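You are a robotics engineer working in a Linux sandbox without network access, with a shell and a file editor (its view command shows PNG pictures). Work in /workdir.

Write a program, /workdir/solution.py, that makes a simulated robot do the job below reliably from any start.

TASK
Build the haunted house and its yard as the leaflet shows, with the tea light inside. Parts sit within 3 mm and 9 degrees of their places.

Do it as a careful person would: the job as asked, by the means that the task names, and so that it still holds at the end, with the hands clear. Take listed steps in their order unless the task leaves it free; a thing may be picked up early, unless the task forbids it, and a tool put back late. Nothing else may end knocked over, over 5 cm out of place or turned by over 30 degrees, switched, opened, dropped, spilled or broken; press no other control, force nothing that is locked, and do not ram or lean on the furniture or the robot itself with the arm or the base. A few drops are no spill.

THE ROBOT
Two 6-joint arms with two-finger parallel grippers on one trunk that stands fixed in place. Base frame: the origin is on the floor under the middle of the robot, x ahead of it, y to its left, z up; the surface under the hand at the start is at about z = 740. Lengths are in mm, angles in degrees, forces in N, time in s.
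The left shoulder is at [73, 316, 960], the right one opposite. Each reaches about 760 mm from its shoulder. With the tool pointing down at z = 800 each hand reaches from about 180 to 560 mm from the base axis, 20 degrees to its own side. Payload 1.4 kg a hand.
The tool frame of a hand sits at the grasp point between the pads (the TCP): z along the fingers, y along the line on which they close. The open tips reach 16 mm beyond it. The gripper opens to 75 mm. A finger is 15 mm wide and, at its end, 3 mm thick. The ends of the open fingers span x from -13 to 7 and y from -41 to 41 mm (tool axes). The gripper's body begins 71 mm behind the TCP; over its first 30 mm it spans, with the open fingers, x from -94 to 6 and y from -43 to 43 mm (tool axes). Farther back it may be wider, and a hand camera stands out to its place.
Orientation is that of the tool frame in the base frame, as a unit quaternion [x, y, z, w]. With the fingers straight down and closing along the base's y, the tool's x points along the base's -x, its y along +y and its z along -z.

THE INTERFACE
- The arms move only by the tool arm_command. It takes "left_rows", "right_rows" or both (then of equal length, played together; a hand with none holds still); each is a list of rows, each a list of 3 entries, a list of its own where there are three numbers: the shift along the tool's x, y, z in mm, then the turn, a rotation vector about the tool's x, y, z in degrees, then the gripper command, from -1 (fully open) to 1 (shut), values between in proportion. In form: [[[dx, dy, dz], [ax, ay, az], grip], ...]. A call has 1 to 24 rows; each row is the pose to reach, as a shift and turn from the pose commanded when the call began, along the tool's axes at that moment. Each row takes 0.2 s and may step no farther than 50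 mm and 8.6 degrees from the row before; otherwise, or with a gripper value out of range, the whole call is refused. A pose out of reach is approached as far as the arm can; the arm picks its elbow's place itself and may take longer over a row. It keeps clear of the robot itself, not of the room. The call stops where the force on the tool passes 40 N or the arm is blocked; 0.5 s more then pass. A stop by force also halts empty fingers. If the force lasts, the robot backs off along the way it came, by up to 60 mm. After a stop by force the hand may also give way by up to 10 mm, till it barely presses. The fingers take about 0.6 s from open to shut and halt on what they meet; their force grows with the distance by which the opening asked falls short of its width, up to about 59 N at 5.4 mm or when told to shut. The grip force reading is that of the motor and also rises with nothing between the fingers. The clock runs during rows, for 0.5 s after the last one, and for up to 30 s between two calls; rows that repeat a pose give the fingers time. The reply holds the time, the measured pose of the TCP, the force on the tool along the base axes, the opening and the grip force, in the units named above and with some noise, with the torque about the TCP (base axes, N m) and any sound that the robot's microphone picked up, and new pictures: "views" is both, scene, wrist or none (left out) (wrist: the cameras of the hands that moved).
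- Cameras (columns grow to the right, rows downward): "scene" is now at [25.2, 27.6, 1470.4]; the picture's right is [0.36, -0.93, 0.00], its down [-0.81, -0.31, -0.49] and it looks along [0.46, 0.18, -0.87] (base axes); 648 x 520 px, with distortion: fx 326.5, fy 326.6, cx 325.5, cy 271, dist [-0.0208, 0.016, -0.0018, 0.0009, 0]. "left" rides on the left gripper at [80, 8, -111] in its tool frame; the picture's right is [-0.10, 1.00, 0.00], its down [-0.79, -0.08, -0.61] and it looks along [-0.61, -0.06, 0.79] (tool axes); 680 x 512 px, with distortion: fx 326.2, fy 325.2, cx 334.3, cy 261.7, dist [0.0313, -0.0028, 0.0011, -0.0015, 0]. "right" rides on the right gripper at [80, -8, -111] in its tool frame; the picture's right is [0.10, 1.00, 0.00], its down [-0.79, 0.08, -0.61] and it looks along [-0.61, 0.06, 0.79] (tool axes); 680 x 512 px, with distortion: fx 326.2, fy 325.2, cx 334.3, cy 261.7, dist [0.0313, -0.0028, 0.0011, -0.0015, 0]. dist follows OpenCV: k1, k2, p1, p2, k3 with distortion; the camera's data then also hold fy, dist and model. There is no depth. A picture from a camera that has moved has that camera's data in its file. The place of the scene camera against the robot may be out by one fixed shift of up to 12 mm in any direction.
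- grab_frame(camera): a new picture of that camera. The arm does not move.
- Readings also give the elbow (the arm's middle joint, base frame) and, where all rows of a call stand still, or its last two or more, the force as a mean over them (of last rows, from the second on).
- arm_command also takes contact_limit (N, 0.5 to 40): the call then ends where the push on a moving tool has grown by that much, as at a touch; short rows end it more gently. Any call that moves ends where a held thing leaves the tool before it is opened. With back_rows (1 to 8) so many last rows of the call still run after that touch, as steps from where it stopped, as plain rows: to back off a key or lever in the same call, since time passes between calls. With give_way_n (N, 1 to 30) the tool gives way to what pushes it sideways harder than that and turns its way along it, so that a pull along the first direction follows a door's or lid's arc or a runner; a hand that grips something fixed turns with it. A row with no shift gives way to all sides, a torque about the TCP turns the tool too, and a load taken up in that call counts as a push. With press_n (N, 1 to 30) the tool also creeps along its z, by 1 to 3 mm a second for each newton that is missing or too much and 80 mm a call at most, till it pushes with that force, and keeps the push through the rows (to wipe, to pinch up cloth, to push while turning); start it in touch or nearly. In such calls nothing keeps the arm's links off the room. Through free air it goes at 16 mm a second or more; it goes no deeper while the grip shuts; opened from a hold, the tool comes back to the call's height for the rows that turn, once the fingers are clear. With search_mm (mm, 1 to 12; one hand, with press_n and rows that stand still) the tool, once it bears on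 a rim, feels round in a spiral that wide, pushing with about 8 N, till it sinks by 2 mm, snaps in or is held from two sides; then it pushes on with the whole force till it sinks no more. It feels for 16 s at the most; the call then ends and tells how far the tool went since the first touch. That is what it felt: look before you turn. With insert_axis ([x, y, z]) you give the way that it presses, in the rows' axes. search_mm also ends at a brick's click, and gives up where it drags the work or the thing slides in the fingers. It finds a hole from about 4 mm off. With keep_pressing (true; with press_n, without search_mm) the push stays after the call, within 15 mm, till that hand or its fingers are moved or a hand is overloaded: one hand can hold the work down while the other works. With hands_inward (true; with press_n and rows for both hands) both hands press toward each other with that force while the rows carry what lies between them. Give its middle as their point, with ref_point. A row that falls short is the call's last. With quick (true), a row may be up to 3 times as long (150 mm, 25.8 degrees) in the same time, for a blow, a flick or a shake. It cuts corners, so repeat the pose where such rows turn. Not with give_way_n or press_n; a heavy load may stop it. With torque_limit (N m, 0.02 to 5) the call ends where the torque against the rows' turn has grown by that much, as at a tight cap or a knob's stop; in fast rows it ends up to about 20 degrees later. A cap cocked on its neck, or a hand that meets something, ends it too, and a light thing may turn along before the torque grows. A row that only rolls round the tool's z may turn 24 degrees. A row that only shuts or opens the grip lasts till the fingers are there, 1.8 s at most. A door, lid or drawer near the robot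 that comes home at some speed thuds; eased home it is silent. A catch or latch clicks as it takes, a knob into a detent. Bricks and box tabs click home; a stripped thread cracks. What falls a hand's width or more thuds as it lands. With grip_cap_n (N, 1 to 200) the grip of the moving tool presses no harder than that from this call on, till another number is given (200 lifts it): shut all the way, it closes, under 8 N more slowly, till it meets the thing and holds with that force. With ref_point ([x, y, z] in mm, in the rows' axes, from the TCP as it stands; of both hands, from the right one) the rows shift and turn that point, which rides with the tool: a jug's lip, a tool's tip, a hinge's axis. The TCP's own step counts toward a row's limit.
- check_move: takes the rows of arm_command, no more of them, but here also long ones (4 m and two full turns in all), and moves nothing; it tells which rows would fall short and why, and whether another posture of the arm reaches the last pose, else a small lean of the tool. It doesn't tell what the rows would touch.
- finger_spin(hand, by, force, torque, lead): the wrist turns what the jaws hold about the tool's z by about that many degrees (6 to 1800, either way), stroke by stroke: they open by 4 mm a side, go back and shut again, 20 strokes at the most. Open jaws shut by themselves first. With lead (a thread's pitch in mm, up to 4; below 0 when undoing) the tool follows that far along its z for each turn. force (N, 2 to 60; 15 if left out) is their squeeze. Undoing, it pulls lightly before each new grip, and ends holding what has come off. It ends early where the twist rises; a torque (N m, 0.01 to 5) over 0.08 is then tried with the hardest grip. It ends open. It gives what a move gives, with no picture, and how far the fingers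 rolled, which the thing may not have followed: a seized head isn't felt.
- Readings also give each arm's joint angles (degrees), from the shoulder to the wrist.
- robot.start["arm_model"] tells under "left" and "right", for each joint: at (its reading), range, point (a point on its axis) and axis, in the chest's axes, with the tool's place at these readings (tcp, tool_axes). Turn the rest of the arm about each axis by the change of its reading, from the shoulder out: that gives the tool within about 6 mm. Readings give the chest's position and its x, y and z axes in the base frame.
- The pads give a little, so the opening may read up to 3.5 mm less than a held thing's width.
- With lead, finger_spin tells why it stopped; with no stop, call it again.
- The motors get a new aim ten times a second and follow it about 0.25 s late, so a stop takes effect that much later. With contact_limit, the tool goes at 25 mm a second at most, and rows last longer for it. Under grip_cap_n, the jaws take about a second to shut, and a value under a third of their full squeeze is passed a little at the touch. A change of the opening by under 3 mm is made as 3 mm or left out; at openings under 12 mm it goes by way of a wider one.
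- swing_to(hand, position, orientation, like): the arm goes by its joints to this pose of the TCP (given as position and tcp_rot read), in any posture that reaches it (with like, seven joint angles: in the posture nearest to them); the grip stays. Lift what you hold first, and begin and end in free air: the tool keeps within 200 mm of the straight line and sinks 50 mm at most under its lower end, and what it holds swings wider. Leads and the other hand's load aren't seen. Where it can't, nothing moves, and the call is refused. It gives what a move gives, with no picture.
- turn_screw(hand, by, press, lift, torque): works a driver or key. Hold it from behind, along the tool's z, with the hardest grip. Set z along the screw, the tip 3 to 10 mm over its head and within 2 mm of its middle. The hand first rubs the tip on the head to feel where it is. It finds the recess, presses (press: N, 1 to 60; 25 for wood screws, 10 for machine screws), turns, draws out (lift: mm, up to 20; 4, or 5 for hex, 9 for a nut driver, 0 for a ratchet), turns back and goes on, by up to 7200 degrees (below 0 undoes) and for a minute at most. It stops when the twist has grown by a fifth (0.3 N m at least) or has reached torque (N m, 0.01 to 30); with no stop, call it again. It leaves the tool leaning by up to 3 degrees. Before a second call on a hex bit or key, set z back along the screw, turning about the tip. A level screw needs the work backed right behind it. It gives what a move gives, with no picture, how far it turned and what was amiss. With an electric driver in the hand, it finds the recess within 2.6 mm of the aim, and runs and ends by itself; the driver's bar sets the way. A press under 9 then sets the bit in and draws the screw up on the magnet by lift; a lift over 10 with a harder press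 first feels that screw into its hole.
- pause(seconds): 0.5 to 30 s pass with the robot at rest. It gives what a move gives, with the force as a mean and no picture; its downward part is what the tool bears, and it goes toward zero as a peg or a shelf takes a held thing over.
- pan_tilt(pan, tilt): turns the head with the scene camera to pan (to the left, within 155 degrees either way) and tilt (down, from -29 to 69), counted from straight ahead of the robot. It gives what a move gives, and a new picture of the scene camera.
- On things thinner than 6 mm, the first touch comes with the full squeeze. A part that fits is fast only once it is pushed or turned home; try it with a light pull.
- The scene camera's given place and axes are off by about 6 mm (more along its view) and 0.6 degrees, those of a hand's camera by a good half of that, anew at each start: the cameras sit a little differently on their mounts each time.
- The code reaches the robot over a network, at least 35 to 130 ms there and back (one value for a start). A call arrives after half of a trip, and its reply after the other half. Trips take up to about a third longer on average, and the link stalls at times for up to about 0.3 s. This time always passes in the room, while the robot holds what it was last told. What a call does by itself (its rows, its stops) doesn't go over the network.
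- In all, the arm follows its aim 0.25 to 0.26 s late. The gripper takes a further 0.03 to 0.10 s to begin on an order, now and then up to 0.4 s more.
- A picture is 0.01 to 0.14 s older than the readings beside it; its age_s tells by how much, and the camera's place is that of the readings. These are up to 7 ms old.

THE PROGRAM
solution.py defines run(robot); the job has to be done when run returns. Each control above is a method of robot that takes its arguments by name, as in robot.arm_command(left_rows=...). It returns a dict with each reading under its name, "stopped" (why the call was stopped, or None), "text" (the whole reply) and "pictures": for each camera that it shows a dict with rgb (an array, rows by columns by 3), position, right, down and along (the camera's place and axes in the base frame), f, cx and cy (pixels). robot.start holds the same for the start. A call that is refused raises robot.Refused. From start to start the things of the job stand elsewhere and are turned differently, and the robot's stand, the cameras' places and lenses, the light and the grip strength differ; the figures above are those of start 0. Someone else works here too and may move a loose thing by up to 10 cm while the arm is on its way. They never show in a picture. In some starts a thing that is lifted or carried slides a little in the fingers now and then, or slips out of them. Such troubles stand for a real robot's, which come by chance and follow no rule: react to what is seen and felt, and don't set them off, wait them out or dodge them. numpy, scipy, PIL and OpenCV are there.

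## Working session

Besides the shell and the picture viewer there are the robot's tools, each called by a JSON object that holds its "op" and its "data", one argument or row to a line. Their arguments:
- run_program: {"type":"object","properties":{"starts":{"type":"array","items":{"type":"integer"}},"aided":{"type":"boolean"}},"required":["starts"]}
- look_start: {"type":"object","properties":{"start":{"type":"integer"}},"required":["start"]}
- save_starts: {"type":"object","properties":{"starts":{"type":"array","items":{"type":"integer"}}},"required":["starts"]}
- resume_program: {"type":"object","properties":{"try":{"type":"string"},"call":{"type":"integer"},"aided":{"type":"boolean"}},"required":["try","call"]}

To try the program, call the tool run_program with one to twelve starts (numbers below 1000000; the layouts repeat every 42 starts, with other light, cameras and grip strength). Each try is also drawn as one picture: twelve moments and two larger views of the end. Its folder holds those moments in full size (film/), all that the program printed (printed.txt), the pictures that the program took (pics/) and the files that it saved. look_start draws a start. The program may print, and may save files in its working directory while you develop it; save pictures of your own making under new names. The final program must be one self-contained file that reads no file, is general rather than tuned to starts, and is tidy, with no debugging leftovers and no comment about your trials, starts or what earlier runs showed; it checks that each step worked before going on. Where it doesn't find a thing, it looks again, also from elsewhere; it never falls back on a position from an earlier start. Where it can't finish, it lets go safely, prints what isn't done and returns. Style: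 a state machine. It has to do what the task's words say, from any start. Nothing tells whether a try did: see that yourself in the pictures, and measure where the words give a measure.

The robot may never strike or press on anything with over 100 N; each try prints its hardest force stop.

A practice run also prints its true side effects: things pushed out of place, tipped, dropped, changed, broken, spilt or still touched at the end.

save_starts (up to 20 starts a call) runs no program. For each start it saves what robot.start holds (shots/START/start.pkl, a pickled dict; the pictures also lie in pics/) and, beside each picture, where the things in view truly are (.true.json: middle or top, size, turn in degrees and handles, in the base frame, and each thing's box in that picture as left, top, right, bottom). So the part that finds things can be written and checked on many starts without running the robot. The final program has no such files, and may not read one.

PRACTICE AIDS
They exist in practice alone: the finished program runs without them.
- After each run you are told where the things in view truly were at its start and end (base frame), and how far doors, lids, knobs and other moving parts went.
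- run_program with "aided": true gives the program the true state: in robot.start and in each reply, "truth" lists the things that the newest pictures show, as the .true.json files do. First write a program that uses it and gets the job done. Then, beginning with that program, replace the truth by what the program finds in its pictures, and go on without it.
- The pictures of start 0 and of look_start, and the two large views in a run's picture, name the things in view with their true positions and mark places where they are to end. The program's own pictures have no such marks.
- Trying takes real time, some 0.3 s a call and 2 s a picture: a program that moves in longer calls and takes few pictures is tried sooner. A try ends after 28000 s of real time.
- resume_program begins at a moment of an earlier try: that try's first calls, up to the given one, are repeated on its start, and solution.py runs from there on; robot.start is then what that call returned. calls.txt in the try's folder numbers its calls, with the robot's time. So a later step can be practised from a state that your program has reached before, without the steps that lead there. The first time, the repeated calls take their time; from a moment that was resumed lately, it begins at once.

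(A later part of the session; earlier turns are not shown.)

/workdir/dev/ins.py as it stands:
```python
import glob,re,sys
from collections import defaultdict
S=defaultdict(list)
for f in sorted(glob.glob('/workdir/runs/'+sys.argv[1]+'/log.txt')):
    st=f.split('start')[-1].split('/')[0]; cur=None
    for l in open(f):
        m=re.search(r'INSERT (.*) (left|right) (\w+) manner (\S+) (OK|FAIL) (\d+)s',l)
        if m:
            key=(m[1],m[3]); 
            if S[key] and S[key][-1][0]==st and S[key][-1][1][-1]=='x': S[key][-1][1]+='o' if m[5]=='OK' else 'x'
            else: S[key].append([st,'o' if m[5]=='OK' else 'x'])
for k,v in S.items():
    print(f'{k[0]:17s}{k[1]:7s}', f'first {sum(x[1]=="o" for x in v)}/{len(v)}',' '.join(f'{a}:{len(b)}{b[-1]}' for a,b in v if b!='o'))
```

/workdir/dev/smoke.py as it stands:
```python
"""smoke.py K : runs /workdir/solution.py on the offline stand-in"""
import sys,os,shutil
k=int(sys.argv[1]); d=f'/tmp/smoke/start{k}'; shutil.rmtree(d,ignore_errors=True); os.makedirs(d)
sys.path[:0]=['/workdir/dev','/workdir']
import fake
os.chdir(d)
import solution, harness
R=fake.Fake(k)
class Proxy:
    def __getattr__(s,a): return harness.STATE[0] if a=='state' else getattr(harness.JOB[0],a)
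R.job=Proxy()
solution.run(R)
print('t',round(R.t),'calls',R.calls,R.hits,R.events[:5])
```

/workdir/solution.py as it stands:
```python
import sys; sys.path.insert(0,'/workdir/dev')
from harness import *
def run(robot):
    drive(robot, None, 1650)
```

```bash
cd /workdir/dev; cat harness.py; cat lg; time python3 smoke.py 5 2>&1 | tail -15
```

```text
"""development only: counts calls, logs fits and steps, saves checkpoints"""
import os; os.environ['OMP_NUM_THREADS']='1'; os.environ['OPENBLAS_NUM_THREADS']='1'
from load import *
import traceback, functools, resource
cv2.setNumThreads(1)
LOG=[None]; NOW=[0.0,0]
def log(*a):
    if LOG[0] is None: LOG[0]=open('log.txt','a',buffering=1)
    print(f'{NOW[0]:6.1f} #{NOW[1]}',*a,file=LOG[0])
core.print=lambda *a:(log('PRINT',*a),print(f'{NOW[0]:.0f}',*a))
def r1(v): return '['+' '.join(f'{x:.1f}' for x in v)+']'
class Counted:
    def __init__(s,robot,n=0): s._r=robot; s.n=n; s.start=robot.start; s.Refused=robot.Refused; s.last=robot.start; s.log=[]; s.seen={}; s.note(robot.start)
    def note(s,r):
        for x in r.get('truth') or []:
            key=(x['name'],*x['centre'],x.get('yaw'),x.get('tilt'))
            if key not in s.seen and NOW[0]>=0: s.seen[key]=1; log('      TRUTH',x['name'],x['centre'],'yaw',x.get('yaw'),'tilt',x.get('tilt'))
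    def __getattr__(s,k):
        f=getattr(s._r,k)
        def g(*a,**kw):
            r=f(*a,**kw); s.n+=1; s.last=r; NOW[:]=r.get('t',NOW[0]),s.n; s.note(r)
            s.log.append((s.n,k,kw,{a:b for a,b in r.items() if a not in('pictures','text')}))
            if r.get('heard'): log('      SOUND',r['heard'])
            return r
        return g
def save(obj,name):
    class P(pickle.Pickler):
        def persistent_id(s,o): return 'robot' if isinstance(o,Counted) else None
    P(open(name,'wb')).dump(obj)
def restore(name,robot):
    class U(pickle.Unpickler):
        def persistent_load(s,p): return robot
    return U(open(name,'rb')).load()
def wrap(cls,name):
    def deco(g):
        f=getattr(cls,name); setattr(cls,name,lambda self,*a,**k:g(f,self,*a,**k))
    return deco
@wrap(Eyes,'take')
def _(f,self,camera):
    p=f(self,camera); p.n=self.robot.n; p.state=(self.belief.x.copy(),); return p
@wrap(Eyes,'thing')
def _(f,self,picture,name,*a,**k):
    self.label=name
    try: return f(self,picture,name,*a,**k)
    finally: self.label='fingers'
@wrap(Eyes,'match')
def _(f,self,picture,edges,relation,*a,**k):
    T0=relation(self.belief.x); fit=f(self,picture,edges,relation,*a,**k); label=getattr(self,'label','fingers')
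    if fit is not None:
        fit.info=(picture,edges,label,untwist(inv(T0)@fit.pose))
        log(f'        ({picture.camera[0]} {label}: sh {fit.share:.2f} am {fit.amount:.0f} su {fit.surprise:.0f} d {r1(fit.info[3])})')
    return fit
@wrap(Eyes,'accept')
def _(f,self,fit):
    if fit is not None:
        picture,edges,label,d=fit.info; n=getattr(picture,'n',NOW[1])
        log(f'      {picture.camera[0]} {label}: {"ok" if fit else "NO"} sh {fit.share:.2f} am {fit.amount:.0f} su {fit.surprise:.0f} d {r1(d)}')
        picture.marks=getattr(picture,'marks',[])+[(picture.project(apply(fit.pose,edges.points)).astype(np.float32),bool(fit),label)]
        pickle.dump((picture.camera,picture.marks),open(f'fit_{n:04d}.pkl','wb'))
    return f(self,fit)
@wrap(Arms,'play')
def _(f,self,hand,aims,**k):
    try: return f(self,hand,aims,**k)
    finally:
        a=self.belief.arms[hand]; F=JOB[0].fitting; who=sys._getframe(2).f_code.co_name+'<'+sys._getframe(3).f_code.co_name
        extra=''
        if STATE[0] is State.FIT and F.side==hand and F.hand.holds():
            extra='state '+r1(F.state())
            if F.manner: extra+=' edge '+r1(F.leading(F.state()))
        log(f'    {hand[0]} {who} rows {len(aims)} lag {r1(self.aims[hand][:3,3]-a.reading[:3,3])} w {a.opening:.1f} F {r1(self.robot.last.get(hand+'_contact_force',[0]))} {extra}')
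@wrap(Fitting,'glance')
def _(f,self):
    s=f(self); who=sys._getframe(2).f_code.co_name
    log(f'  GLANCE {who} {self.name} aim {r1(self.aim)} read {r1(self.leading(self.state()))} seen {r1(self.leading(s))} state {r1(s)}'); return s
@wrap(Fitting,'insert')
def _(f,self):
    t=NOW[0]; r=f(self); log(f'  INSERT {self.name} {self.side} {self.spot.joint} manner {self.manner} {"OK" if r else "FAIL"} {NOW[0]-t:.0f}s'); return r
@wrap(Hand,'draw_out')
def _(f,self,*a):
    r=f(self,*a); log(f'    drawn {self.name} {r}'); return r
@wrap(Finder,'strayed')
def _(f,self,names):
    o=f(self,names); log('    strayed',sorted(o),'of',sorted(names)); return o
@wrap(Finder,'offset')
def _(f,self,picture,name):
    o=f(self,picture,name); log('    offset',name,None if o is None else r1(o)); return o
JOB=[None]; STATE=[None]
def drive(robot,prepare=None,limit=1e9,resume=None):
    R=Counted(robot); state=State.SURVEY
    if resume: J,state,R.n=restore(resume,R); J.belief.read(robot.start)
    else: J=Job(R)
    JOB[0]=J
    if prepare: state=prepare(J) or state
    try:
        while state is not State.END:
            if state in (State.PLAN,State.ARRANGE,State.CARRY,State.INSPECT): save((J,state,R.n),f'ck_{R.n:04d}.pkl')
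            if NOW[0]>limit and state in (State.PLAN,State.RECOVER,State.ARRANGE): state=State.FINISH
            STATE[0]=state; log(state.name,J.current(),f'cpu {time.process_time():.0f}'); new=J.step(state)
            if state in (State.PLAN,State.ARRANGE) and new is State.PICK:
                h=J.hop; log('  hop',h.start.name,h.start.hand,f'grasp {h.index} cost {h.cost:.1f}','to place' if h.end.spot is LEAFLET[h.start.name] else f'to stop {h.end.spot.board} {r1(h.end.spot.place[:2,3])}')
            if state in (State.SURVEY,State.EXAMINE,State.ARRANGE) and J.planner.lying():
                for n in SEARCHES: T=J.belief.pose(n); log('  at',n,r1(T[:3,3]),f'yaw {heading(T):.1f} tilt {tilt_of(T):.1f}')
            state=new
        J.report()
    except Exception:
        log(traceback.format_exc()); print(traceback.format_exc()[-600:])
    pickle.dump(R.log,open('calls.pkl','wb'))
    log('end rss',resource.getrusage(resource.RUSAGE_SELF).ru_maxrss//1024,'cpu',time.process_time())
#!/usr/bin/env python3
"""lg RUN [a b] [-f fits] [-m moves] [-t truth] [-c cands] [-g regex]"""
import sys,re,glob
A=sys.argv[1:]; g=None
if '-g' in A: i=A.index('-g'); g=A[i+1]; del A[i:i+2]
fl=''.join(a[1:] for a in A if a[0]=='-'); A=[a for a in A if a[0]!='-']
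run=sorted(glob.glob(f'/workdir/runs/{A[0]}'))[-1]; a,b=(int(A[1]),int(A[2])) if len(A)>2 else (0,99999)
for l in open(run+'/log.txt'):
    m=re.match(r' *([\d.]+) #(\d+)( +)(.*)',l)
    if not m: print(l.rstrip()); continue
    t,n,ind,s=m.groups(); n=int(n)
    if not a<=n<=b: continue
    if g: 
        if not re.search(g,s): continue
    elif s.startswith('('):
        if 'c' not in fl: continue
    elif s.startswith('TRUTH'):
        if 't' not in fl: continue
    elif re.match(r'. .*: (ok|NO) ',s):
        if 'f' not in fl and ': NO' not in s or 'fingers: ok' in s: continue
    elif re.match(r'[lr] \S+<',s):
        if 'm' not in fl: continue
        s=re.sub(r' rows (\d+)',r'x\1',s)
        if 'F' not in fl: s=re.sub(r' F \[.*?\]','',s)
        if 'l' not in fl: s=re.sub(r' lag \[.*?\]','',s)
    elif s.startswith('at '):
        if 'a' not in fl: continue
    print(f'{float(t):.0f}#{n}',s.strip()[:170])
793 fit: the ghost does not go in
835 fit: the ghost does not go in
1110 The haunted house and its yard are built.
t 1110 calls 693 {'ARRANGE tea light l fine left wall': -2.0, 'ARRANGE tea light l fine base': -5.8, 'FIT tea light r fine base': -1.4, 'RELEASE tea light r fine base': -5.3, 'RELEASE left roof board r fine base': -3.4} ['clamp', 'clamp', 'clamp', 'clamp', 'clamp']
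real	2m58.849s
user	2m49.507s
sys	0m1.214s
```

{"op": "run_program", "data": {
  "starts": [421,422,423,424,425,426,428,429,430,432,433,435]
}}

```text
start 421: the program ran to its end; ended at 1002 s after 643 calls; force stops 0; side effects: none; picture: runs/031_start421/film.png
truly, at the start (base frame, mm): yard base middle [390.0, 17.0, 746.0], turned -93.0 degrees; side wall middle [255.0, 363.0, 783.0], turned -91.0 degrees; side wall middle [253.0, 227.0, 783.0], turned -91.0 degrees; window gable middle [413.0, 225.0, 805.0], turned -91.0 degrees; door gable middle [415.0, 361.0, 805.0], turned -91.0 degrees; chimney ridge middle [189.0, 351.0, 775.0], turned -91.0 degrees; bat cutout middle [187.0, 216.0, 765.0], turned -91.0 degrees; forked tree middle [329.0, 354.0, 800.0], turned -91.0 degrees; tall tree middle [328.0, 234.0, 805.0], turned -91.0 degrees; gravestone cutout middle [340.0, -157.0, 768.0], turned -85.0 degrees; gravestone cutout middle [351.0, -292.0, 768.0], turned -85.0 degrees; ghost cutout middle [345.0, -227.0, 777.0], turned -85.0 degrees; yard pumpkin middle [356.0, -359.0, 770.0], turned -85.0 degrees; picket fence middle [413.0, -196.0, 767.0], turned -85.0 degrees; picket fence middle [423.0, -316.0, 767.0], turned -85.0 degrees; roof board middle [263.0, -168.0, 763.0], turned -162.0 degrees
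truly, at the end (base frame, mm): yard base middle [390.0, 17.0, 746.0], turned -93.0 degrees; side wall middle [436.0, 92.0, 783.0], turned -3.0 degrees; side wall middle [432.0, 8.0, 783.0], turned -3.0 degrees; window gable middle [476.0, 48.0, 806.0], turned -93.0 degrees; door gable middle [392.0, 52.0, 806.0], turned -93.0 degrees; chimney ridge middle [424.0, 50.0, 875.0], turned -3.0 degrees; bat cutout middle [372.0, 53.0, 880.0], turned -93.0 degrees; forked tree middle [441.0, -60.0, 800.0], turned -93.0 degrees; tall tree middle [441.0, -60.0, 813.0], turned -3.0 degrees; gravestone cutout middle [370.0, -30.0, 768.0], turned -93.0 degrees; gravestone cutout middle [368.0, -74.0, 768.0], turned -93.0 degrees; ghost cutout middle [342.0, 104.0, 777.0], turned -93.0 degrees; yard pumpkin middle [331.0, -3.0, 770.0], turned -93.0 degrees; picket fence middle [298.0, 91.0, 768.0], turned -93.0 degrees; picket fence middle [291.0, -49.0, 768.0], turned -93.0 degrees; roof board middle [432.0, 9.0, 848.0], turned -93.0 degrees
1002 The haunted house and its yard are built.

start 422: the program ran to its end; ended at 1120 s after 701 calls; force stops 0; side effects: none; picture: runs/031_start422/film.png
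truly, at the start (base frame, mm): yard base middle [486.0, 149.0, 746.0], turned -90.0 degrees; side wall middle [375.0, 499.0, 783.0], turned -91.0 degrees; side wall middle [373.0, 363.0, 783.0], turned -91.0 degrees; window gable middle [533.0, 361.0, 805.0], turned -91.0 degrees; door gable middle [535.0, 497.0, 805.0], turned -91.0 degrees; chimney ridge middle [310.0, 487.0, 775.0], turned -91.0 degrees; bat cutout middle [308.0, 352.0, 765.0], turned -91.0 degrees; forked tree middle [450.0, 490.0, 800.0], turned -91.0 degrees; tall tree middle [448.0, 370.0, 805.0], turned -91.0 degrees; gravestone cutout middle [439.0, -18.0, 768.0], turned -87.0 degrees; gravestone cutout middle [446.0, -153.0, 768.0], turned -87.0 degrees; ghost cutout middle [443.0, -88.0, 777.0], turned -87.0 degrees; yard pumpkin middle [450.0, -221.0, 770.0], turned -87.0 degrees; picket fence middle [511.0, -59.0, 767.0], turned -87.0 degrees; picket fence middle [518.0, -179.0, 767.0], turned -87.0 degrees; roof board middle [341.0, -53.0, 763.0], turned -87.0 degrees
truly, at the end (base frame, mm): yard base middle [484.0, 151.0, 746.0], turned -90.0 degrees; side wall middle [526.0, 228.0, 783.0], turned 180.0 degrees; side wall middle [526.0, 144.0, 783.0], turned 0.0 degrees; window gable middle [568.0, 186.0, 806.0], turned -90.0 degrees; door gable middle [484.0, 186.0, 806.0], turned -90.0 degrees; chimney ridge middle [516.0, 186.0, 875.0], turned 0.0 degrees; bat cutout middle [464.0, 186.0, 880.0], turned -90.0 degrees; forked tree middle [539.0, 77.0, 800.0], turned -90.0 degrees; tall tree middle [539.0, 77.0, 813.0], turned 0.0 degrees; gravestone cutout middle [466.0, 103.0, 768.0], turned -90.0 degrees; gravestone cutout middle [466.0, 59.0, 768.0], turned -90.0 degrees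; ghost cutout middle [431.0, 236.0, 777.0], turned -90.0 degrees; yard pumpkin middle [426.0, 129.0, 770.0], turned -90.0 degrees; picket fence middle [387.0, 220.0, 768.0], turned -90.0 degrees; picket fence middle [388.0, 80.0, 768.0], turned -90.0 degrees; roof board middle [526.0, 145.0, 848.0], turned -90.0 degrees
118 pick: a pose is out of the left arm's reach
1120 The haunted house and its yard are built.

start 423: the program ran to its end; ended at 1197 s after 762 calls; force stops 0; side effects: none; picture: runs/031_start423/film.png
truly, at the start (base frame, mm): yard base middle [503.0, 67.0, 746.0], turned -86.0 degrees; side wall middle [435.0, 413.0, 783.0], turned -88.0 degrees; side wall middle [439.0, 278.0, 783.0], turned -88.0 degrees; window gable middle [599.0, 282.0, 805.0], turned -88.0 degrees; door gable middle [595.0, 418.0, 805.0], turned -88.0 degrees; chimney ridge middle [371.0, 398.0, 775.0], turned -88.0 degrees; bat cutout middle [374.0, 264.0, 765.0], turned -88.0 degrees; forked tree middle [510.0, 408.0, 800.0], turned -88.0 degrees; tall tree middle [514.0, 288.0, 805.0], turned -88.0 degrees; gravestone cutout middle [515.0, -104.0, 768.0], turned -86.0 degrees; gravestone cutout middle [523.0, -238.0, 768.0], turned -86.0 degrees; ghost cutout middle [519.0, -174.0, 777.0], turned -86.0 degrees; yard pumpkin middle [528.0, -306.0, 770.0], turned -86.0 degrees; picket fence middle [587.0, -144.0, 767.0], turned -86.0 degrees; picket fence middle [595.0, -264.0, 767.0], turned -86.0 degrees; roof board middle [417.0, -140.0, 763.0], turned -86.0 degrees
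truly, at the end (base frame, mm): yard base middle [500.0, 67.0, 746.0], turned -86.0 degrees; side wall middle [536.0, 147.0, 783.0], turned 4.0 degrees; side wall middle [542.0, 63.0, 783.0], turned 4.0 degrees; window gable middle [581.0, 108.0, 806.0], turned -86.0 degrees; door gable middle [497.0, 102.0, 806.0], turned -86.0 degrees; chimney ridge middle [529.0, 104.0, 875.0], turned 4.0 degrees; bat cutout middle [477.0, 101.0, 880.0], turned -86.0 degrees; forked tree middle [560.0, -3.0, 800.0], turned -86.0 degrees; tall tree middle [560.0, -3.0, 813.0], turned 5.0 degrees; gravestone cutout middle [485.0, 18.0, 768.0], turned -86.0 degrees; gravestone cutout middle [489.0, -26.0, 768.0], turned -86.0 degrees; ghost cutout middle [441.0, 148.0, 777.0], turned -86.0 degrees; yard pumpkin middle [443.0, 40.0, 770.0], turned -86.0 degrees; picket fence middle [399.0, 129.0, 768.0], turned -85.0 degrees; picket fence middle [409.0, -10.0, 768.0], turned -86.0 degrees; roof board middle [542.0, 65.0, 848.0], turned -86.0 degrees
148 examine: the tea light is not where it was
409 pick: the left rack is not where it was
1197 The haunted house and its yard are built.

start 424: the program ran to its end; ended at 1046 s after 692 calls; force stops 0; side effects: none; picture: runs/031_start424/film.png
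truly, at the start (base frame, mm): yard base middle [425.0, 60.0, 746.0], turned -90.0 degrees; side wall middle [318.0, 399.0, 783.0], turned -88.0 degrees; side wall middle [321.0, 263.0, 783.0], turned -88.0 degrees; window gable middle [481.0, 268.0, 805.0], turned -88.0 degrees; door gable middle [478.0, 404.0, 805.0], turned -88.0 degrees; chimney ridge middle [253.0, 384.0, 775.0], turned -88.0 degrees; bat cutout middle [257.0, 249.0, 765.0], turned -88.0 degrees; forked tree middle [393.0, 393.0, 800.0], turned -88.0 degrees; tall tree middle [396.0, 273.0, 805.0], turned -88.0 degrees; gravestone cutout middle [395.0, -101.0, 768.0], turned -87.0 degrees; gravestone cutout middle [402.0, -236.0, 768.0], turned -87.0 degrees; ghost cutout middle [399.0, -171.0, 777.0], turned -87.0 degrees; yard pumpkin middle [406.0, -304.0, 770.0], turned -87.0 degrees; picket fence middle [467.0, -142.0, 767.0], turned -87.0 degrees; picket fence middle [474.0, -262.0, 767.0], turned -87.0 degrees; roof board middle [242.0, -114.0, 763.0], turned -56.0 degrees
truly, at the end (base frame, mm): yard base middle [422.0, 58.0, 746.0], turned -90.0 degrees; side wall middle [464.0, 135.0, 783.0], turned 0.0 degrees; side wall middle [464.0, 51.0, 783.0], turned 0.0 degrees; window gable middle [506.0, 93.0, 806.0], turned -90.0 degrees; door gable middle [422.0, 93.0, 806.0], turned -90.0 degrees; chimney ridge middle [454.0, 93.0, 875.0], turned 0.0 degrees; bat cutout middle [402.0, 93.0, 880.0], turned -90.0 degrees; forked tree middle [477.0, -16.0, 800.0], turned -90.0 degrees; tall tree middle [477.0, -16.0, 813.0], turned 0.0 degrees; gravestone cutout middle [404.0, 10.0, 768.0], turned -90.0 degrees; gravestone cutout middle [404.0, -34.0, 768.0], turned -90.0 degrees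; ghost cutout middle [369.0, 143.0, 777.0], turned -90.0 degrees; yard pumpkin middle [364.0, 36.0, 770.0], turned -90.0 degrees; picket fence middle [325.0, 128.0, 768.0], turned -90.0 degrees; picket fence middle [326.0, -12.0, 768.0], turned -90.0 degrees; roof board middle [463.0, 53.0, 848.0], turned -90.0 degrees
943 fit: the left fence does not go in
1046 The haunted house and its yard are built.

start 425: the program ran to its end; ended at 1212 s after 663 calls; force stops 0; side effects: none; picture: runs/031_start425/film.png
truly, at the start (base frame, mm): yard base middle [450.0, 128.0, 746.0], turned -177.0 degrees; side wall middle [439.0, 464.0, 783.0], turned -88.0 degrees; side wall middle [443.0, 328.0, 783.0], turned -88.0 degrees; window gable middle [603.0, 333.0, 805.0], turned -88.0 degrees; door gable middle [599.0, 469.0, 805.0], turned -88.0 degrees; chimney ridge middle [374.0, 449.0, 775.0], turned -88.0 degrees; bat cutout middle [378.0, 314.0, 765.0], turned -88.0 degrees; forked tree middle [514.0, 458.0, 800.0], turned -88.0 degrees; tall tree middle [518.0, 338.0, 805.0], turned -88.0 degrees; gravestone cutout middle [525.0, -62.0, 768.0], turned -99.0 degrees; gravestone cutout middle [505.0, -196.0, 768.0], turned -99.0 degrees; ghost cutout middle [515.0, -131.0, 777.0], turned -99.0 degrees; yard pumpkin middle [494.0, -263.0, 770.0], turned -99.0 degrees; picket fence middle [588.0, -117.0, 767.0], turned -99.0 degrees; picket fence middle [569.0, -236.0, 767.0], turned -99.0 degrees; roof board middle [422.0, -76.0, 763.0], turned -99.0 degrees
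truly, at the end (base frame, mm): yard base middle [395.0, 109.0, 746.0], turned -178.0 degrees; side wall middle [474.0, 70.0, 783.0], turned -88.0 degrees; side wall middle [390.0, 66.0, 783.0], turned -88.0 degrees; window gable middle [434.0, 26.0, 806.0], turned -178.0 degrees; door gable middle [431.0, 110.0, 806.0], turned -178.0 degrees; chimney ridge middle [432.0, 78.0, 875.0], turned -88.0 degrees; bat cutout middle [430.0, 130.0, 880.0], turned -178.0 degrees; forked tree middle [324.0, 51.0, 800.0], turned -178.0 degrees; tall tree middle [324.0, 51.0, 813.0], turned -87.0 degrees; gravestone cutout middle [347.0, 125.0, 768.0], turned -178.0 degrees; gravestone cutout middle [303.0, 123.0, 768.0], turned -178.0 degrees; ghost cutout middle [479.0, 164.0, 777.0], turned -178.0 degrees; yard pumpkin middle [371.0, 166.0, 770.0], turned -178.0 degrees; picket fence middle [462.0, 207.0, 768.0], turned -178.0 degrees; picket fence middle [322.0, 202.0, 768.0], turned -178.0 degrees; roof board middle [392.0, 66.0, 848.0], turned -178.0 degrees
1212 The haunted house and its yard are built.

start 426: the program ran to its end; ended at 964 s after 624 calls; force stops 0; side effects: none; picture: runs/031_start426/film.png
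truly, at the start (base frame, mm): yard base middle [425.0, 60.0, 746.0], turned -90.0 degrees; side wall middle [319.0, 404.0, 783.0], turned -86.0 degrees; side wall middle [329.0, 269.0, 783.0], turned -86.0 degrees; window gable middle [488.0, 280.0, 805.0], turned -86.0 degrees; door gable middle [478.0, 416.0, 805.0], turned -86.0 degrees; chimney ridge middle [255.0, 386.0, 775.0], turned -86.0 degrees; bat cutout middle [265.0, 252.0, 765.0], turned -86.0 degrees; forked tree middle [394.0, 402.0, 800.0], turned -86.0 degrees; tall tree middle [403.0, 282.0, 805.0], turned -86.0 degrees; gravestone cutout middle [415.0, -110.0, 768.0], turned -90.0 degrees; gravestone cutout middle [415.0, -245.0, 768.0], turned -90.0 degrees; ghost cutout middle [415.0, -180.0, 777.0], turned -90.0 degrees; yard pumpkin middle [415.0, -313.0, 770.0], turned -90.0 degrees; picket fence middle [485.0, -155.0, 767.0], turned -90.0 degrees; picket fence middle [485.0, -275.0, 767.0], turned -90.0 degrees; roof board middle [353.0, -87.0, 763.0], turned -169.0 degrees
truly, at the end (base frame, mm): yard base middle [423.0, 59.0, 746.0], turned -90.0 degrees; side wall middle [465.0, 136.0, 783.0], turned 0.0 degrees; side wall middle [465.0, 52.0, 783.0], turned 0.0 degrees; window gable middle [507.0, 94.0, 806.0], turned -90.0 degrees; door gable middle [423.0, 94.0, 806.0], turned -90.0 degrees; chimney ridge middle [456.0, 94.0, 875.0], turned 0.0 degrees; bat cutout middle [403.0, 95.0, 880.0], turned -90.0 degrees; forked tree middle [478.0, -15.0, 800.0], turned -90.0 degrees; tall tree middle [478.0, -15.0, 813.0], turned 0.0 degrees; gravestone cutout middle [405.0, 11.0, 768.0], turned -90.0 degrees; gravestone cutout middle [405.0, -33.0, 768.0], turned -90.0 degrees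; ghost cutout middle [371.0, 144.0, 777.0], turned -90.0 degrees; yard pumpkin middle [365.0, 37.0, 770.0], turned -90.0 degrees; picket fence middle [327.0, 129.0, 768.0], turned -90.0 degrees; picket fence middle [327.0, -11.0, 768.0], turned -90.0 degrees; roof board middle [465.0, 54.0, 848.0], turned -90.0 degrees
964 The haunted house and its yard are built.

start 428: the program ran to its end; ended at 1018 s after 617 calls; force stops 0; side effects: none; picture: runs/031_start428/film.png
truly, at the start (base frame, mm): yard base middle [475.0, 10.0, 746.0], turned -90.0 degrees; side wall middle [393.0, 349.0, 783.0], turned -90.0 degrees; side wall middle [393.0, 213.0, 783.0], turned -90.0 degrees; window gable middle [553.0, 213.0, 805.0], turned -90.0 degrees; door gable middle [553.0, 349.0, 805.0], turned -90.0 degrees; chimney ridge middle [328.0, 336.0, 775.0], turned -90.0 degrees; bat cutout middle [328.0, 201.0, 765.0], turned -90.0 degrees; forked tree middle [468.0, 341.0, 800.0], turned -90.0 degrees; tall tree middle [468.0, 221.0, 805.0], turned -90.0 degrees; gravestone cutout middle [465.0, -160.0, 768.0], turned -90.0 degrees; gravestone cutout middle [465.0, -295.0, 768.0], turned -90.0 degrees; ghost cutout middle [465.0, -230.0, 777.0], turned -90.0 degrees; yard pumpkin middle [465.0, -363.0, 770.0], turned -90.0 degrees; picket fence middle [535.0, -205.0, 767.0], turned -90.0 degrees; picket fence middle [535.0, -325.0, 767.0], turned -90.0 degrees; roof board middle [387.0, -138.0, 763.0], turned -83.0 degrees
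truly, at the end (base frame, mm): yard base middle [472.0, 10.0, 746.0], turned -90.0 degrees; side wall middle [514.0, 88.0, 783.0], turned 0.0 degrees; side wall middle [514.0, 4.0, 783.0], turned 0.0 degrees; window gable middle [556.0, 46.0, 806.0], turned -90.0 degrees; door gable middle [472.0, 46.0, 806.0], turned -90.0 degrees; chimney ridge middle [505.0, 46.0, 875.0], turned 0.0 degrees; bat cutout middle [452.0, 46.0, 880.0], turned -90.0 degrees; forked tree middle [527.0, -63.0, 800.0], turned -90.0 degrees; tall tree middle [527.0, -63.0, 813.0], turned 0.0 degrees; gravestone cutout middle [454.0, -38.0, 768.0], turned -90.0 degrees; gravestone cutout middle [454.0, -81.0, 768.0], turned -90.0 degrees; ghost cutout middle [420.0, 95.0, 777.0], turned -90.0 degrees; yard pumpkin middle [414.0, -12.0, 770.0], turned -90.0 degrees; picket fence middle [376.0, 80.0, 768.0], turned -90.0 degrees; picket fence middle [376.0, -60.0, 768.0], turned -90.0 degrees; roof board middle [514.0, 5.0, 848.0], turned -90.0 degrees
84 examine: the left roof board is not where it was
1018 The haunted house and its yard are built.

start 429: the program ran to its end; ended at 1074 s after 685 calls; force stops 0; side effects: none; picture: runs/031_start429/film.png
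truly, at the start (base frame, mm): yard base middle [478.0, 8.0, 746.0], turned -89.0 degrees; side wall middle [377.0, 357.0, 783.0], turned -90.0 degrees; side wall middle [376.0, 221.0, 783.0], turned -90.0 degrees; window gable middle [536.0, 221.0, 805.0], turned -90.0 degrees; door gable middle [537.0, 357.0, 805.0], turned -90.0 degrees; chimney ridge middle [311.0, 344.0, 775.0], turned -90.0 degrees; bat cutout middle [311.0, 209.0, 765.0], turned -90.0 degrees; forked tree middle [451.0, 349.0, 800.0], turned -90.0 degrees; tall tree middle [451.0, 229.0, 805.0], turned -90.0 degrees; gravestone cutout middle [464.0, -161.0, 768.0], turned -93.0 degrees; gravestone cutout middle [456.0, -296.0, 768.0], turned -93.0 degrees; ghost cutout middle [460.0, -231.0, 777.0], turned -93.0 degrees; yard pumpkin middle [453.0, -364.0, 770.0], turned -93.0 degrees; picket fence middle [531.0, -210.0, 767.0], turned -93.0 degrees; picket fence middle [524.0, -330.0, 767.0], turned -93.0 degrees; roof board middle [316.0, -156.0, 763.0], turned 164.0 degrees
truly, at the end (base frame, mm): yard base middle [474.0, 5.0, 746.0], turned -89.0 degrees; side wall middle [515.0, 82.0, 783.0], turned 1.0 degrees; side wall middle [516.0, -2.0, 783.0], turned 0.0 degrees; window gable middle [558.0, 41.0, 806.0], turned -89.0 degrees; door gable middle [474.0, 40.0, 806.0], turned -89.0 degrees; chimney ridge middle [506.0, 40.0, 875.0], turned 0.0 degrees; bat cutout middle [454.0, 40.0, 880.0], turned -90.0 degrees; forked tree middle [530.0, -68.0, 800.0], turned -89.0 degrees; tall tree middle [530.0, -69.0, 813.0], turned 1.0 degrees; gravestone cutout middle [456.0, -43.0, 768.0], turned -89.0 degrees; gravestone cutout middle [457.0, -87.0, 768.0], turned -89.0 degrees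; ghost cutout middle [421.0, 90.0, 777.0], turned -90.0 degrees; yard pumpkin middle [416.0, -17.0, 770.0], turned -89.0 degrees; picket fence middle [377.0, 74.0, 768.0], turned -90.0 degrees; picket fence middle [379.0, -66.0, 768.0], turned -89.0 degrees; roof board middle [516.0, 0.0, 848.0], turned -89.0 degrees
216 pick: the window gable is not between the fingers
1074 The haunted house and its yard are built.

start 430: the program ran to its end; ended at 950 s after 592 calls; force stops 0; side effects: none; picture: runs/031_start430/film.png
truly, at the start (base frame, mm): yard base middle [525.0, 110.0, 746.0], turned -90.0 degrees; side wall middle [420.0, 458.0, 783.0], turned -88.0 degrees; side wall middle [426.0, 322.0, 783.0], turned -88.0 degrees; window gable middle [586.0, 329.0, 805.0], turned -88.0 degrees; door gable middle [580.0, 465.0, 805.0], turned -88.0 degrees; chimney ridge middle [356.0, 442.0, 775.0], turned -88.0 degrees; bat cutout middle [361.0, 308.0, 765.0], turned -88.0 degrees; forked tree middle [495.0, 453.0, 800.0], turned -88.0 degrees; tall tree middle [500.0, 333.0, 805.0], turned -88.0 degrees; gravestone cutout middle [521.0, -70.0, 768.0], turned -90.0 degrees; gravestone cutout middle [521.0, -205.0, 768.0], turned -90.0 degrees; ghost cutout middle [521.0, -140.0, 777.0], turned -90.0 degrees; yard pumpkin middle [521.0, -273.0, 770.0], turned -90.0 degrees; picket fence middle [591.0, -115.0, 767.0], turned -90.0 degrees; picket fence middle [591.0, -235.0, 767.0], turned -90.0 degrees; roof board middle [441.0, -66.0, 763.0], turned -105.0 degrees
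truly, at the end (base frame, mm): yard base middle [412.0, 112.0, 746.0], turned -90.0 degrees; side wall middle [453.0, 189.0, 783.0], turned 0.0 degrees; side wall middle [453.0, 105.0, 783.0], turned 0.0 degrees; window gable middle [495.0, 147.0, 806.0], turned -90.0 degrees; door gable middle [411.0, 147.0, 806.0], turned -90.0 degrees; chimney ridge middle [444.0, 147.0, 875.0], turned 0.0 degrees; bat cutout middle [391.0, 147.0, 880.0], turned -90.0 degrees; forked tree middle [467.0, 38.0, 800.0], turned -90.0 degrees; tall tree middle [467.0, 38.0, 813.0], turned 0.0 degrees; gravestone cutout middle [394.0, 64.0, 768.0], turned -90.0 degrees; gravestone cutout middle [394.0, 20.0, 768.0], turned -90.0 degrees; ghost cutout middle [359.0, 196.0, 777.0], turned -90.0 degrees; yard pumpkin middle [354.0, 89.0, 770.0], turned -90.0 degrees; picket fence middle [315.0, 182.0, 768.0], turned -90.0 degrees; picket fence middle [316.0, 41.0, 768.0], turned -90.0 degrees; roof board middle [453.0, 107.0, 848.0], turned -90.0 degrees
950 The haunted house and its yard are built.

start 432: the program ran to its end; ended at 1007 s after 613 calls; force stops 0; side effects: none; picture: runs/031_start432/film.png
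truly, at the start (base frame, mm): yard base middle [392.0, 64.0, 746.0], turned -95.0 degrees; side wall middle [380.0, 403.0, 783.0], turned -90.0 degrees; side wall middle [380.0, 267.0, 783.0], turned -90.0 degrees; window gable middle [540.0, 267.0, 805.0], turned -90.0 degrees; door gable middle [540.0, 403.0, 805.0], turned -90.0 degrees; chimney ridge middle [315.0, 389.0, 775.0], turned -90.0 degrees; bat cutout middle [315.0, 255.0, 765.0], turned -90.0 degrees; forked tree middle [455.0, 395.0, 800.0], turned -90.0 degrees; tall tree middle [455.0, 275.0, 805.0], turned -90.0 degrees; gravestone cutout middle [465.0, -110.0, 768.0], turned -90.0 degrees; gravestone cutout middle [465.0, -245.0, 768.0], turned -90.0 degrees; ghost cutout middle [465.0, -180.0, 777.0], turned -90.0 degrees; yard pumpkin middle [465.0, -313.0, 770.0], turned -90.0 degrees; picket fence middle [535.0, -155.0, 767.0], turned -90.0 degrees; picket fence middle [535.0, -275.0, 767.0], turned -90.0 degrees; roof board middle [311.0, -90.0, 763.0], turned -41.0 degrees
truly, at the end (base frame, mm): yard base middle [392.0, 64.0, 746.0], turned -96.0 degrees; side wall middle [442.0, 137.0, 783.0], turned -5.0 degrees; side wall middle [433.0, 53.0, 783.0], turned -5.0 degrees; window gable middle [479.0, 91.0, 806.0], turned -96.0 degrees; door gable middle [395.0, 99.0, 806.0], turned -96.0 degrees; chimney ridge middle [428.0, 96.0, 875.0], turned -6.0 degrees; bat cutout middle [376.0, 101.0, 880.0], turned -96.0 degrees; forked tree middle [439.0, -15.0, 800.0], turned -96.0 degrees; tall tree middle [439.0, -15.0, 813.0], turned -10.0 degrees; gravestone cutout middle [369.0, 18.0, 768.0], turned -96.0 degrees; gravestone cutout middle [365.0, -26.0, 768.0], turned -96.0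 degrees; ghost cutout middle [349.0, 154.0, 777.0], turned -95.0 degrees; yard pumpkin middle [332.0, 48.0, 770.0], turned -96.0 degrees; picket fence middle [303.0, 143.0, 768.0], turned -96.0 degrees; picket fence middle [290.0, 4.0, 768.0], turned -96.0 degrees; roof board middle [433.0, 55.0, 848.0], turned -95.0 degrees
1006 The haunted house and its yard are built.

start 433: the program ran to its end; ended at 979 s after 631 calls; force stops 0; side effects: none; picture: runs/031_start433/film.png
truly, at the start (base frame, mm): yard base middle [383.0, 64.0, 746.0], turned -87.0 degrees; side wall middle [314.0, 414.0, 783.0], turned -93.0 degrees; side wall middle [308.0, 278.0, 783.0], turned -93.0 degrees; window gable middle [468.0, 270.0, 805.0], turned -93.0 degrees; door gable middle [474.0, 406.0, 805.0], turned -93.0 degrees; chimney ridge middle [249.0, 403.0, 775.0], turned -93.0 degrees; bat cutout middle [242.0, 269.0, 765.0], turned -93.0 degrees; forked tree middle [389.0, 402.0, 800.0], turned -93.0 degrees; tall tree middle [383.0, 282.0, 805.0], turned -93.0 degrees; gravestone cutout middle [408.0, -109.0, 768.0], turned -91.0 degrees; gravestone cutout middle [405.0, -244.0, 768.0], turned -91.0 degrees; ghost cutout middle [406.0, -179.0, 777.0], turned -91.0 degrees; yard pumpkin middle [403.0, -312.0, 770.0], turned -91.0 degrees; picket fence middle [477.0, -156.0, 767.0], turned -91.0 degrees; picket fence middle [474.0, -276.0, 767.0], turned -91.0 degrees; roof board middle [307.0, -137.0, 763.0], turned -91.0 degrees
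truly, at the end (base frame, mm): yard base middle [382.0, 61.0, 746.0], turned -87.0 degrees; side wall middle [420.0, 140.0, 783.0], turned 3.0 degrees; side wall middle [424.0, 56.0, 783.0], turned 3.0 degrees; window gable middle [464.0, 100.0, 806.0], turned -87.0 degrees; door gable middle [380.0, 96.0, 806.0], turned -87.0 degrees; chimney ridge middle [413.0, 98.0, 875.0], turned 2.0 degrees; bat cutout middle [360.0, 96.0, 880.0], turned -88.0 degrees; forked tree middle [440.0, -10.0, 800.0], turned -87.0 degrees; tall tree middle [440.0, -10.0, 813.0], turned 3.0 degrees; gravestone cutout middle [366.0, 12.0, 768.0], turned -87.0 degrees; gravestone cutout middle [368.0, -32.0, 768.0], turned -87.0 degrees; ghost cutout middle [326.0, 144.0, 777.0], turned -88.0 degrees; yard pumpkin middle [325.0, 37.0, 770.0], turned -87.0 degrees; picket fence middle [282.0, 126.0, 768.0], turned -87.0 degrees; picket fence middle [289.0, -13.0, 768.0], turned -87.0 degrees; roof board middle [423.0, 58.0, 848.0], turned -87.0 degrees
979 The haunted house and its yard are built.

start 435: the program ran to its end; ended at 1027 s after 642 calls; force stops 0; side effects: none; picture: runs/031_start435/film.png
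truly, at the start (base frame, mm): yard base middle [389.0, 51.0, 746.0], turned -88.0 degrees; side wall middle [382.0, 417.0, 783.0], turned -93.0 degrees; side wall middle [375.0, 281.0, 783.0], turned -93.0 degrees; window gable middle [535.0, 273.0, 805.0], turned -93.0 degrees; door gable middle [542.0, 409.0, 805.0], turned -93.0 degrees; chimney ridge middle [316.0, 407.0, 775.0], turned -93.0 degrees; bat cutout middle [310.0, 273.0, 765.0], turned -93.0 degrees; forked tree middle [456.0, 405.0, 800.0], turned -93.0 degrees; tall tree middle [450.0, 286.0, 805.0], turned -93.0 degrees; gravestone cutout middle [463.0, -115.0, 768.0], turned -90.0 degrees; gravestone cutout middle [463.0, -250.0, 768.0], turned -90.0 degrees; ghost cutout middle [463.0, -185.0, 777.0], turned -90.0 degrees; yard pumpkin middle [463.0, -318.0, 770.0], turned -90.0 degrees; picket fence middle [533.0, -160.0, 767.0], turned -90.0 degrees; picket fence middle [533.0, -280.0, 767.0], turned -90.0 degrees; roof board middle [377.0, -90.0, 763.0], turned -165.0 degrees
truly, at the end (base frame, mm): yard base middle [387.0, 50.0, 746.0], turned -87.0 degrees; side wall middle [425.0, 129.0, 783.0], turned 3.0 degrees; side wall middle [429.0, 45.0, 783.0], turned 3.0 degrees; window gable middle [469.0, 89.0, 806.0], turned -87.0 degrees; door gable middle [385.0, 85.0, 806.0], turned -87.0 degrees; chimney ridge middle [418.0, 87.0, 875.0], turned 3.0 degrees; bat cutout middle [365.0, 84.0, 880.0], turned -90.0 degrees; forked tree middle [445.0, -21.0, 800.0], turned -87.0 degrees; tall tree middle [445.0, -21.0, 813.0], turned 3.0 degrees; gravestone cutout middle [371.0, 2.0, 768.0], turned -87.0 degrees; gravestone cutout middle [373.0, -42.0, 768.0], turned -88.0 degrees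; ghost cutout middle [331.0, 133.0, 777.0], turned -87.0 degrees; yard pumpkin middle [330.0, 26.0, 770.0], turned -87.0 degrees; picket fence middle [288.0, 116.0, 768.0], turned -88.0 degrees; picket fence middle [294.0, -24.0, 768.0], turned -87.0 degrees; roof board middle [429.0, 47.0, 848.0], turned -87.0 degrees
892 fit: the ghost does not go in
1027 The haunted house and its yard are built.
```

View /workdir/runs/031_start422/film.png

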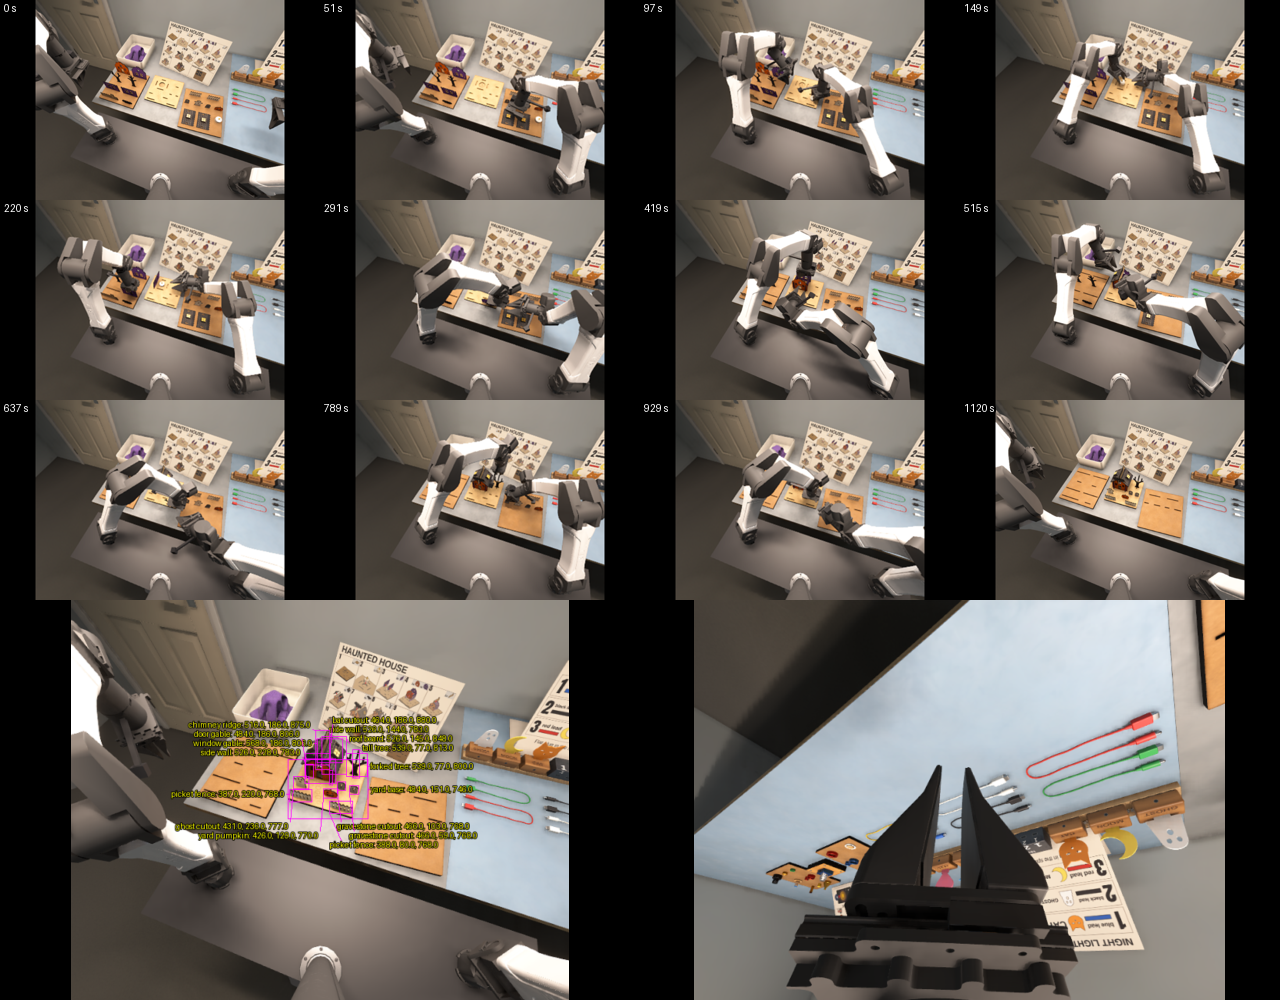

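```bash
cd /workdir/dev; cp -r src src_bak_031; python3 ins.py '031_*' | tail -40; for s in 422 424 429 435 423; do echo == $s; ./lg 031_start$s -g 'PRINT|SOUND|FAIL'; done
```

```text
tea light        recess  first 12/12 
left wall        slot    first 12/12 
right wall       slot    first 12/12 
window gable     lap     first 12/12 
door gable       lap     first 12/12 
ridge            lap     first 12/12 
left roof board  pegs    first 12/12 
right roof board pegs    first 10/12 426:2o 430:2o
bat              lap     first 12/12 
forked tree      slot    first 21/22 422:2o
tall tree        lap     first 12/12 
left gravestone  slot    first 12/12 
right gravestone slot    first 12/12 
pumpkin          slot    first 23/23 
ghost            slot    first 12/14 423:2o 435:4o
left fence       slot    first 12/13 424:5o
right fence      slot    first 12/12 
tea light        flat    first 2/2 
window gable     slot    first 3/3 
left roof board  flat    first 4/4 
== 422
118#50 PRINT pick: a pose is out of the left arm's reach
645#397 INSERT forked tree left slot manner -1 FAIL 17s
1120#701 PRINT The haunted house and its yard are built.
== 424
889#561 INSERT left fence right slot manner -1 FAIL 22s
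918#589 INSERT left fence right slot manner -1 FAIL 26s
940#613 INSERT left fence right slot manner -1 FAIL 16s
943#615 PRINT fit: the left fence does not go in
963#637 INSERT left fence right slot manner -1 FAIL 16s
1046#692 PRINT The haunted house and its yard are built.
== 429
216#128 PRINT pick: the window gable is not between the fingers
1074#685 PRINT The haunted house and its yard are built.
== 435
847#518 INSERT ghost left slot manner -1 FAIL 16s
867#536 INSERT ghost left slot manner -1 FAIL 16s
888#555 INSERT ghost left slot manner -1 FAIL 17s
892#557 PRINT fit: the ghost does not go in
1027#642 PRINT The haunted house and its yard are built.
== 423
148#66 PRINT examine: the tea light is not where it was
409#233 PRINT pick: the left rack is not where it was
1062#670 INSERT ghost left slot manner -1 FAIL 22s
1197#762 PRINT The haunted house and its yard are built.
```

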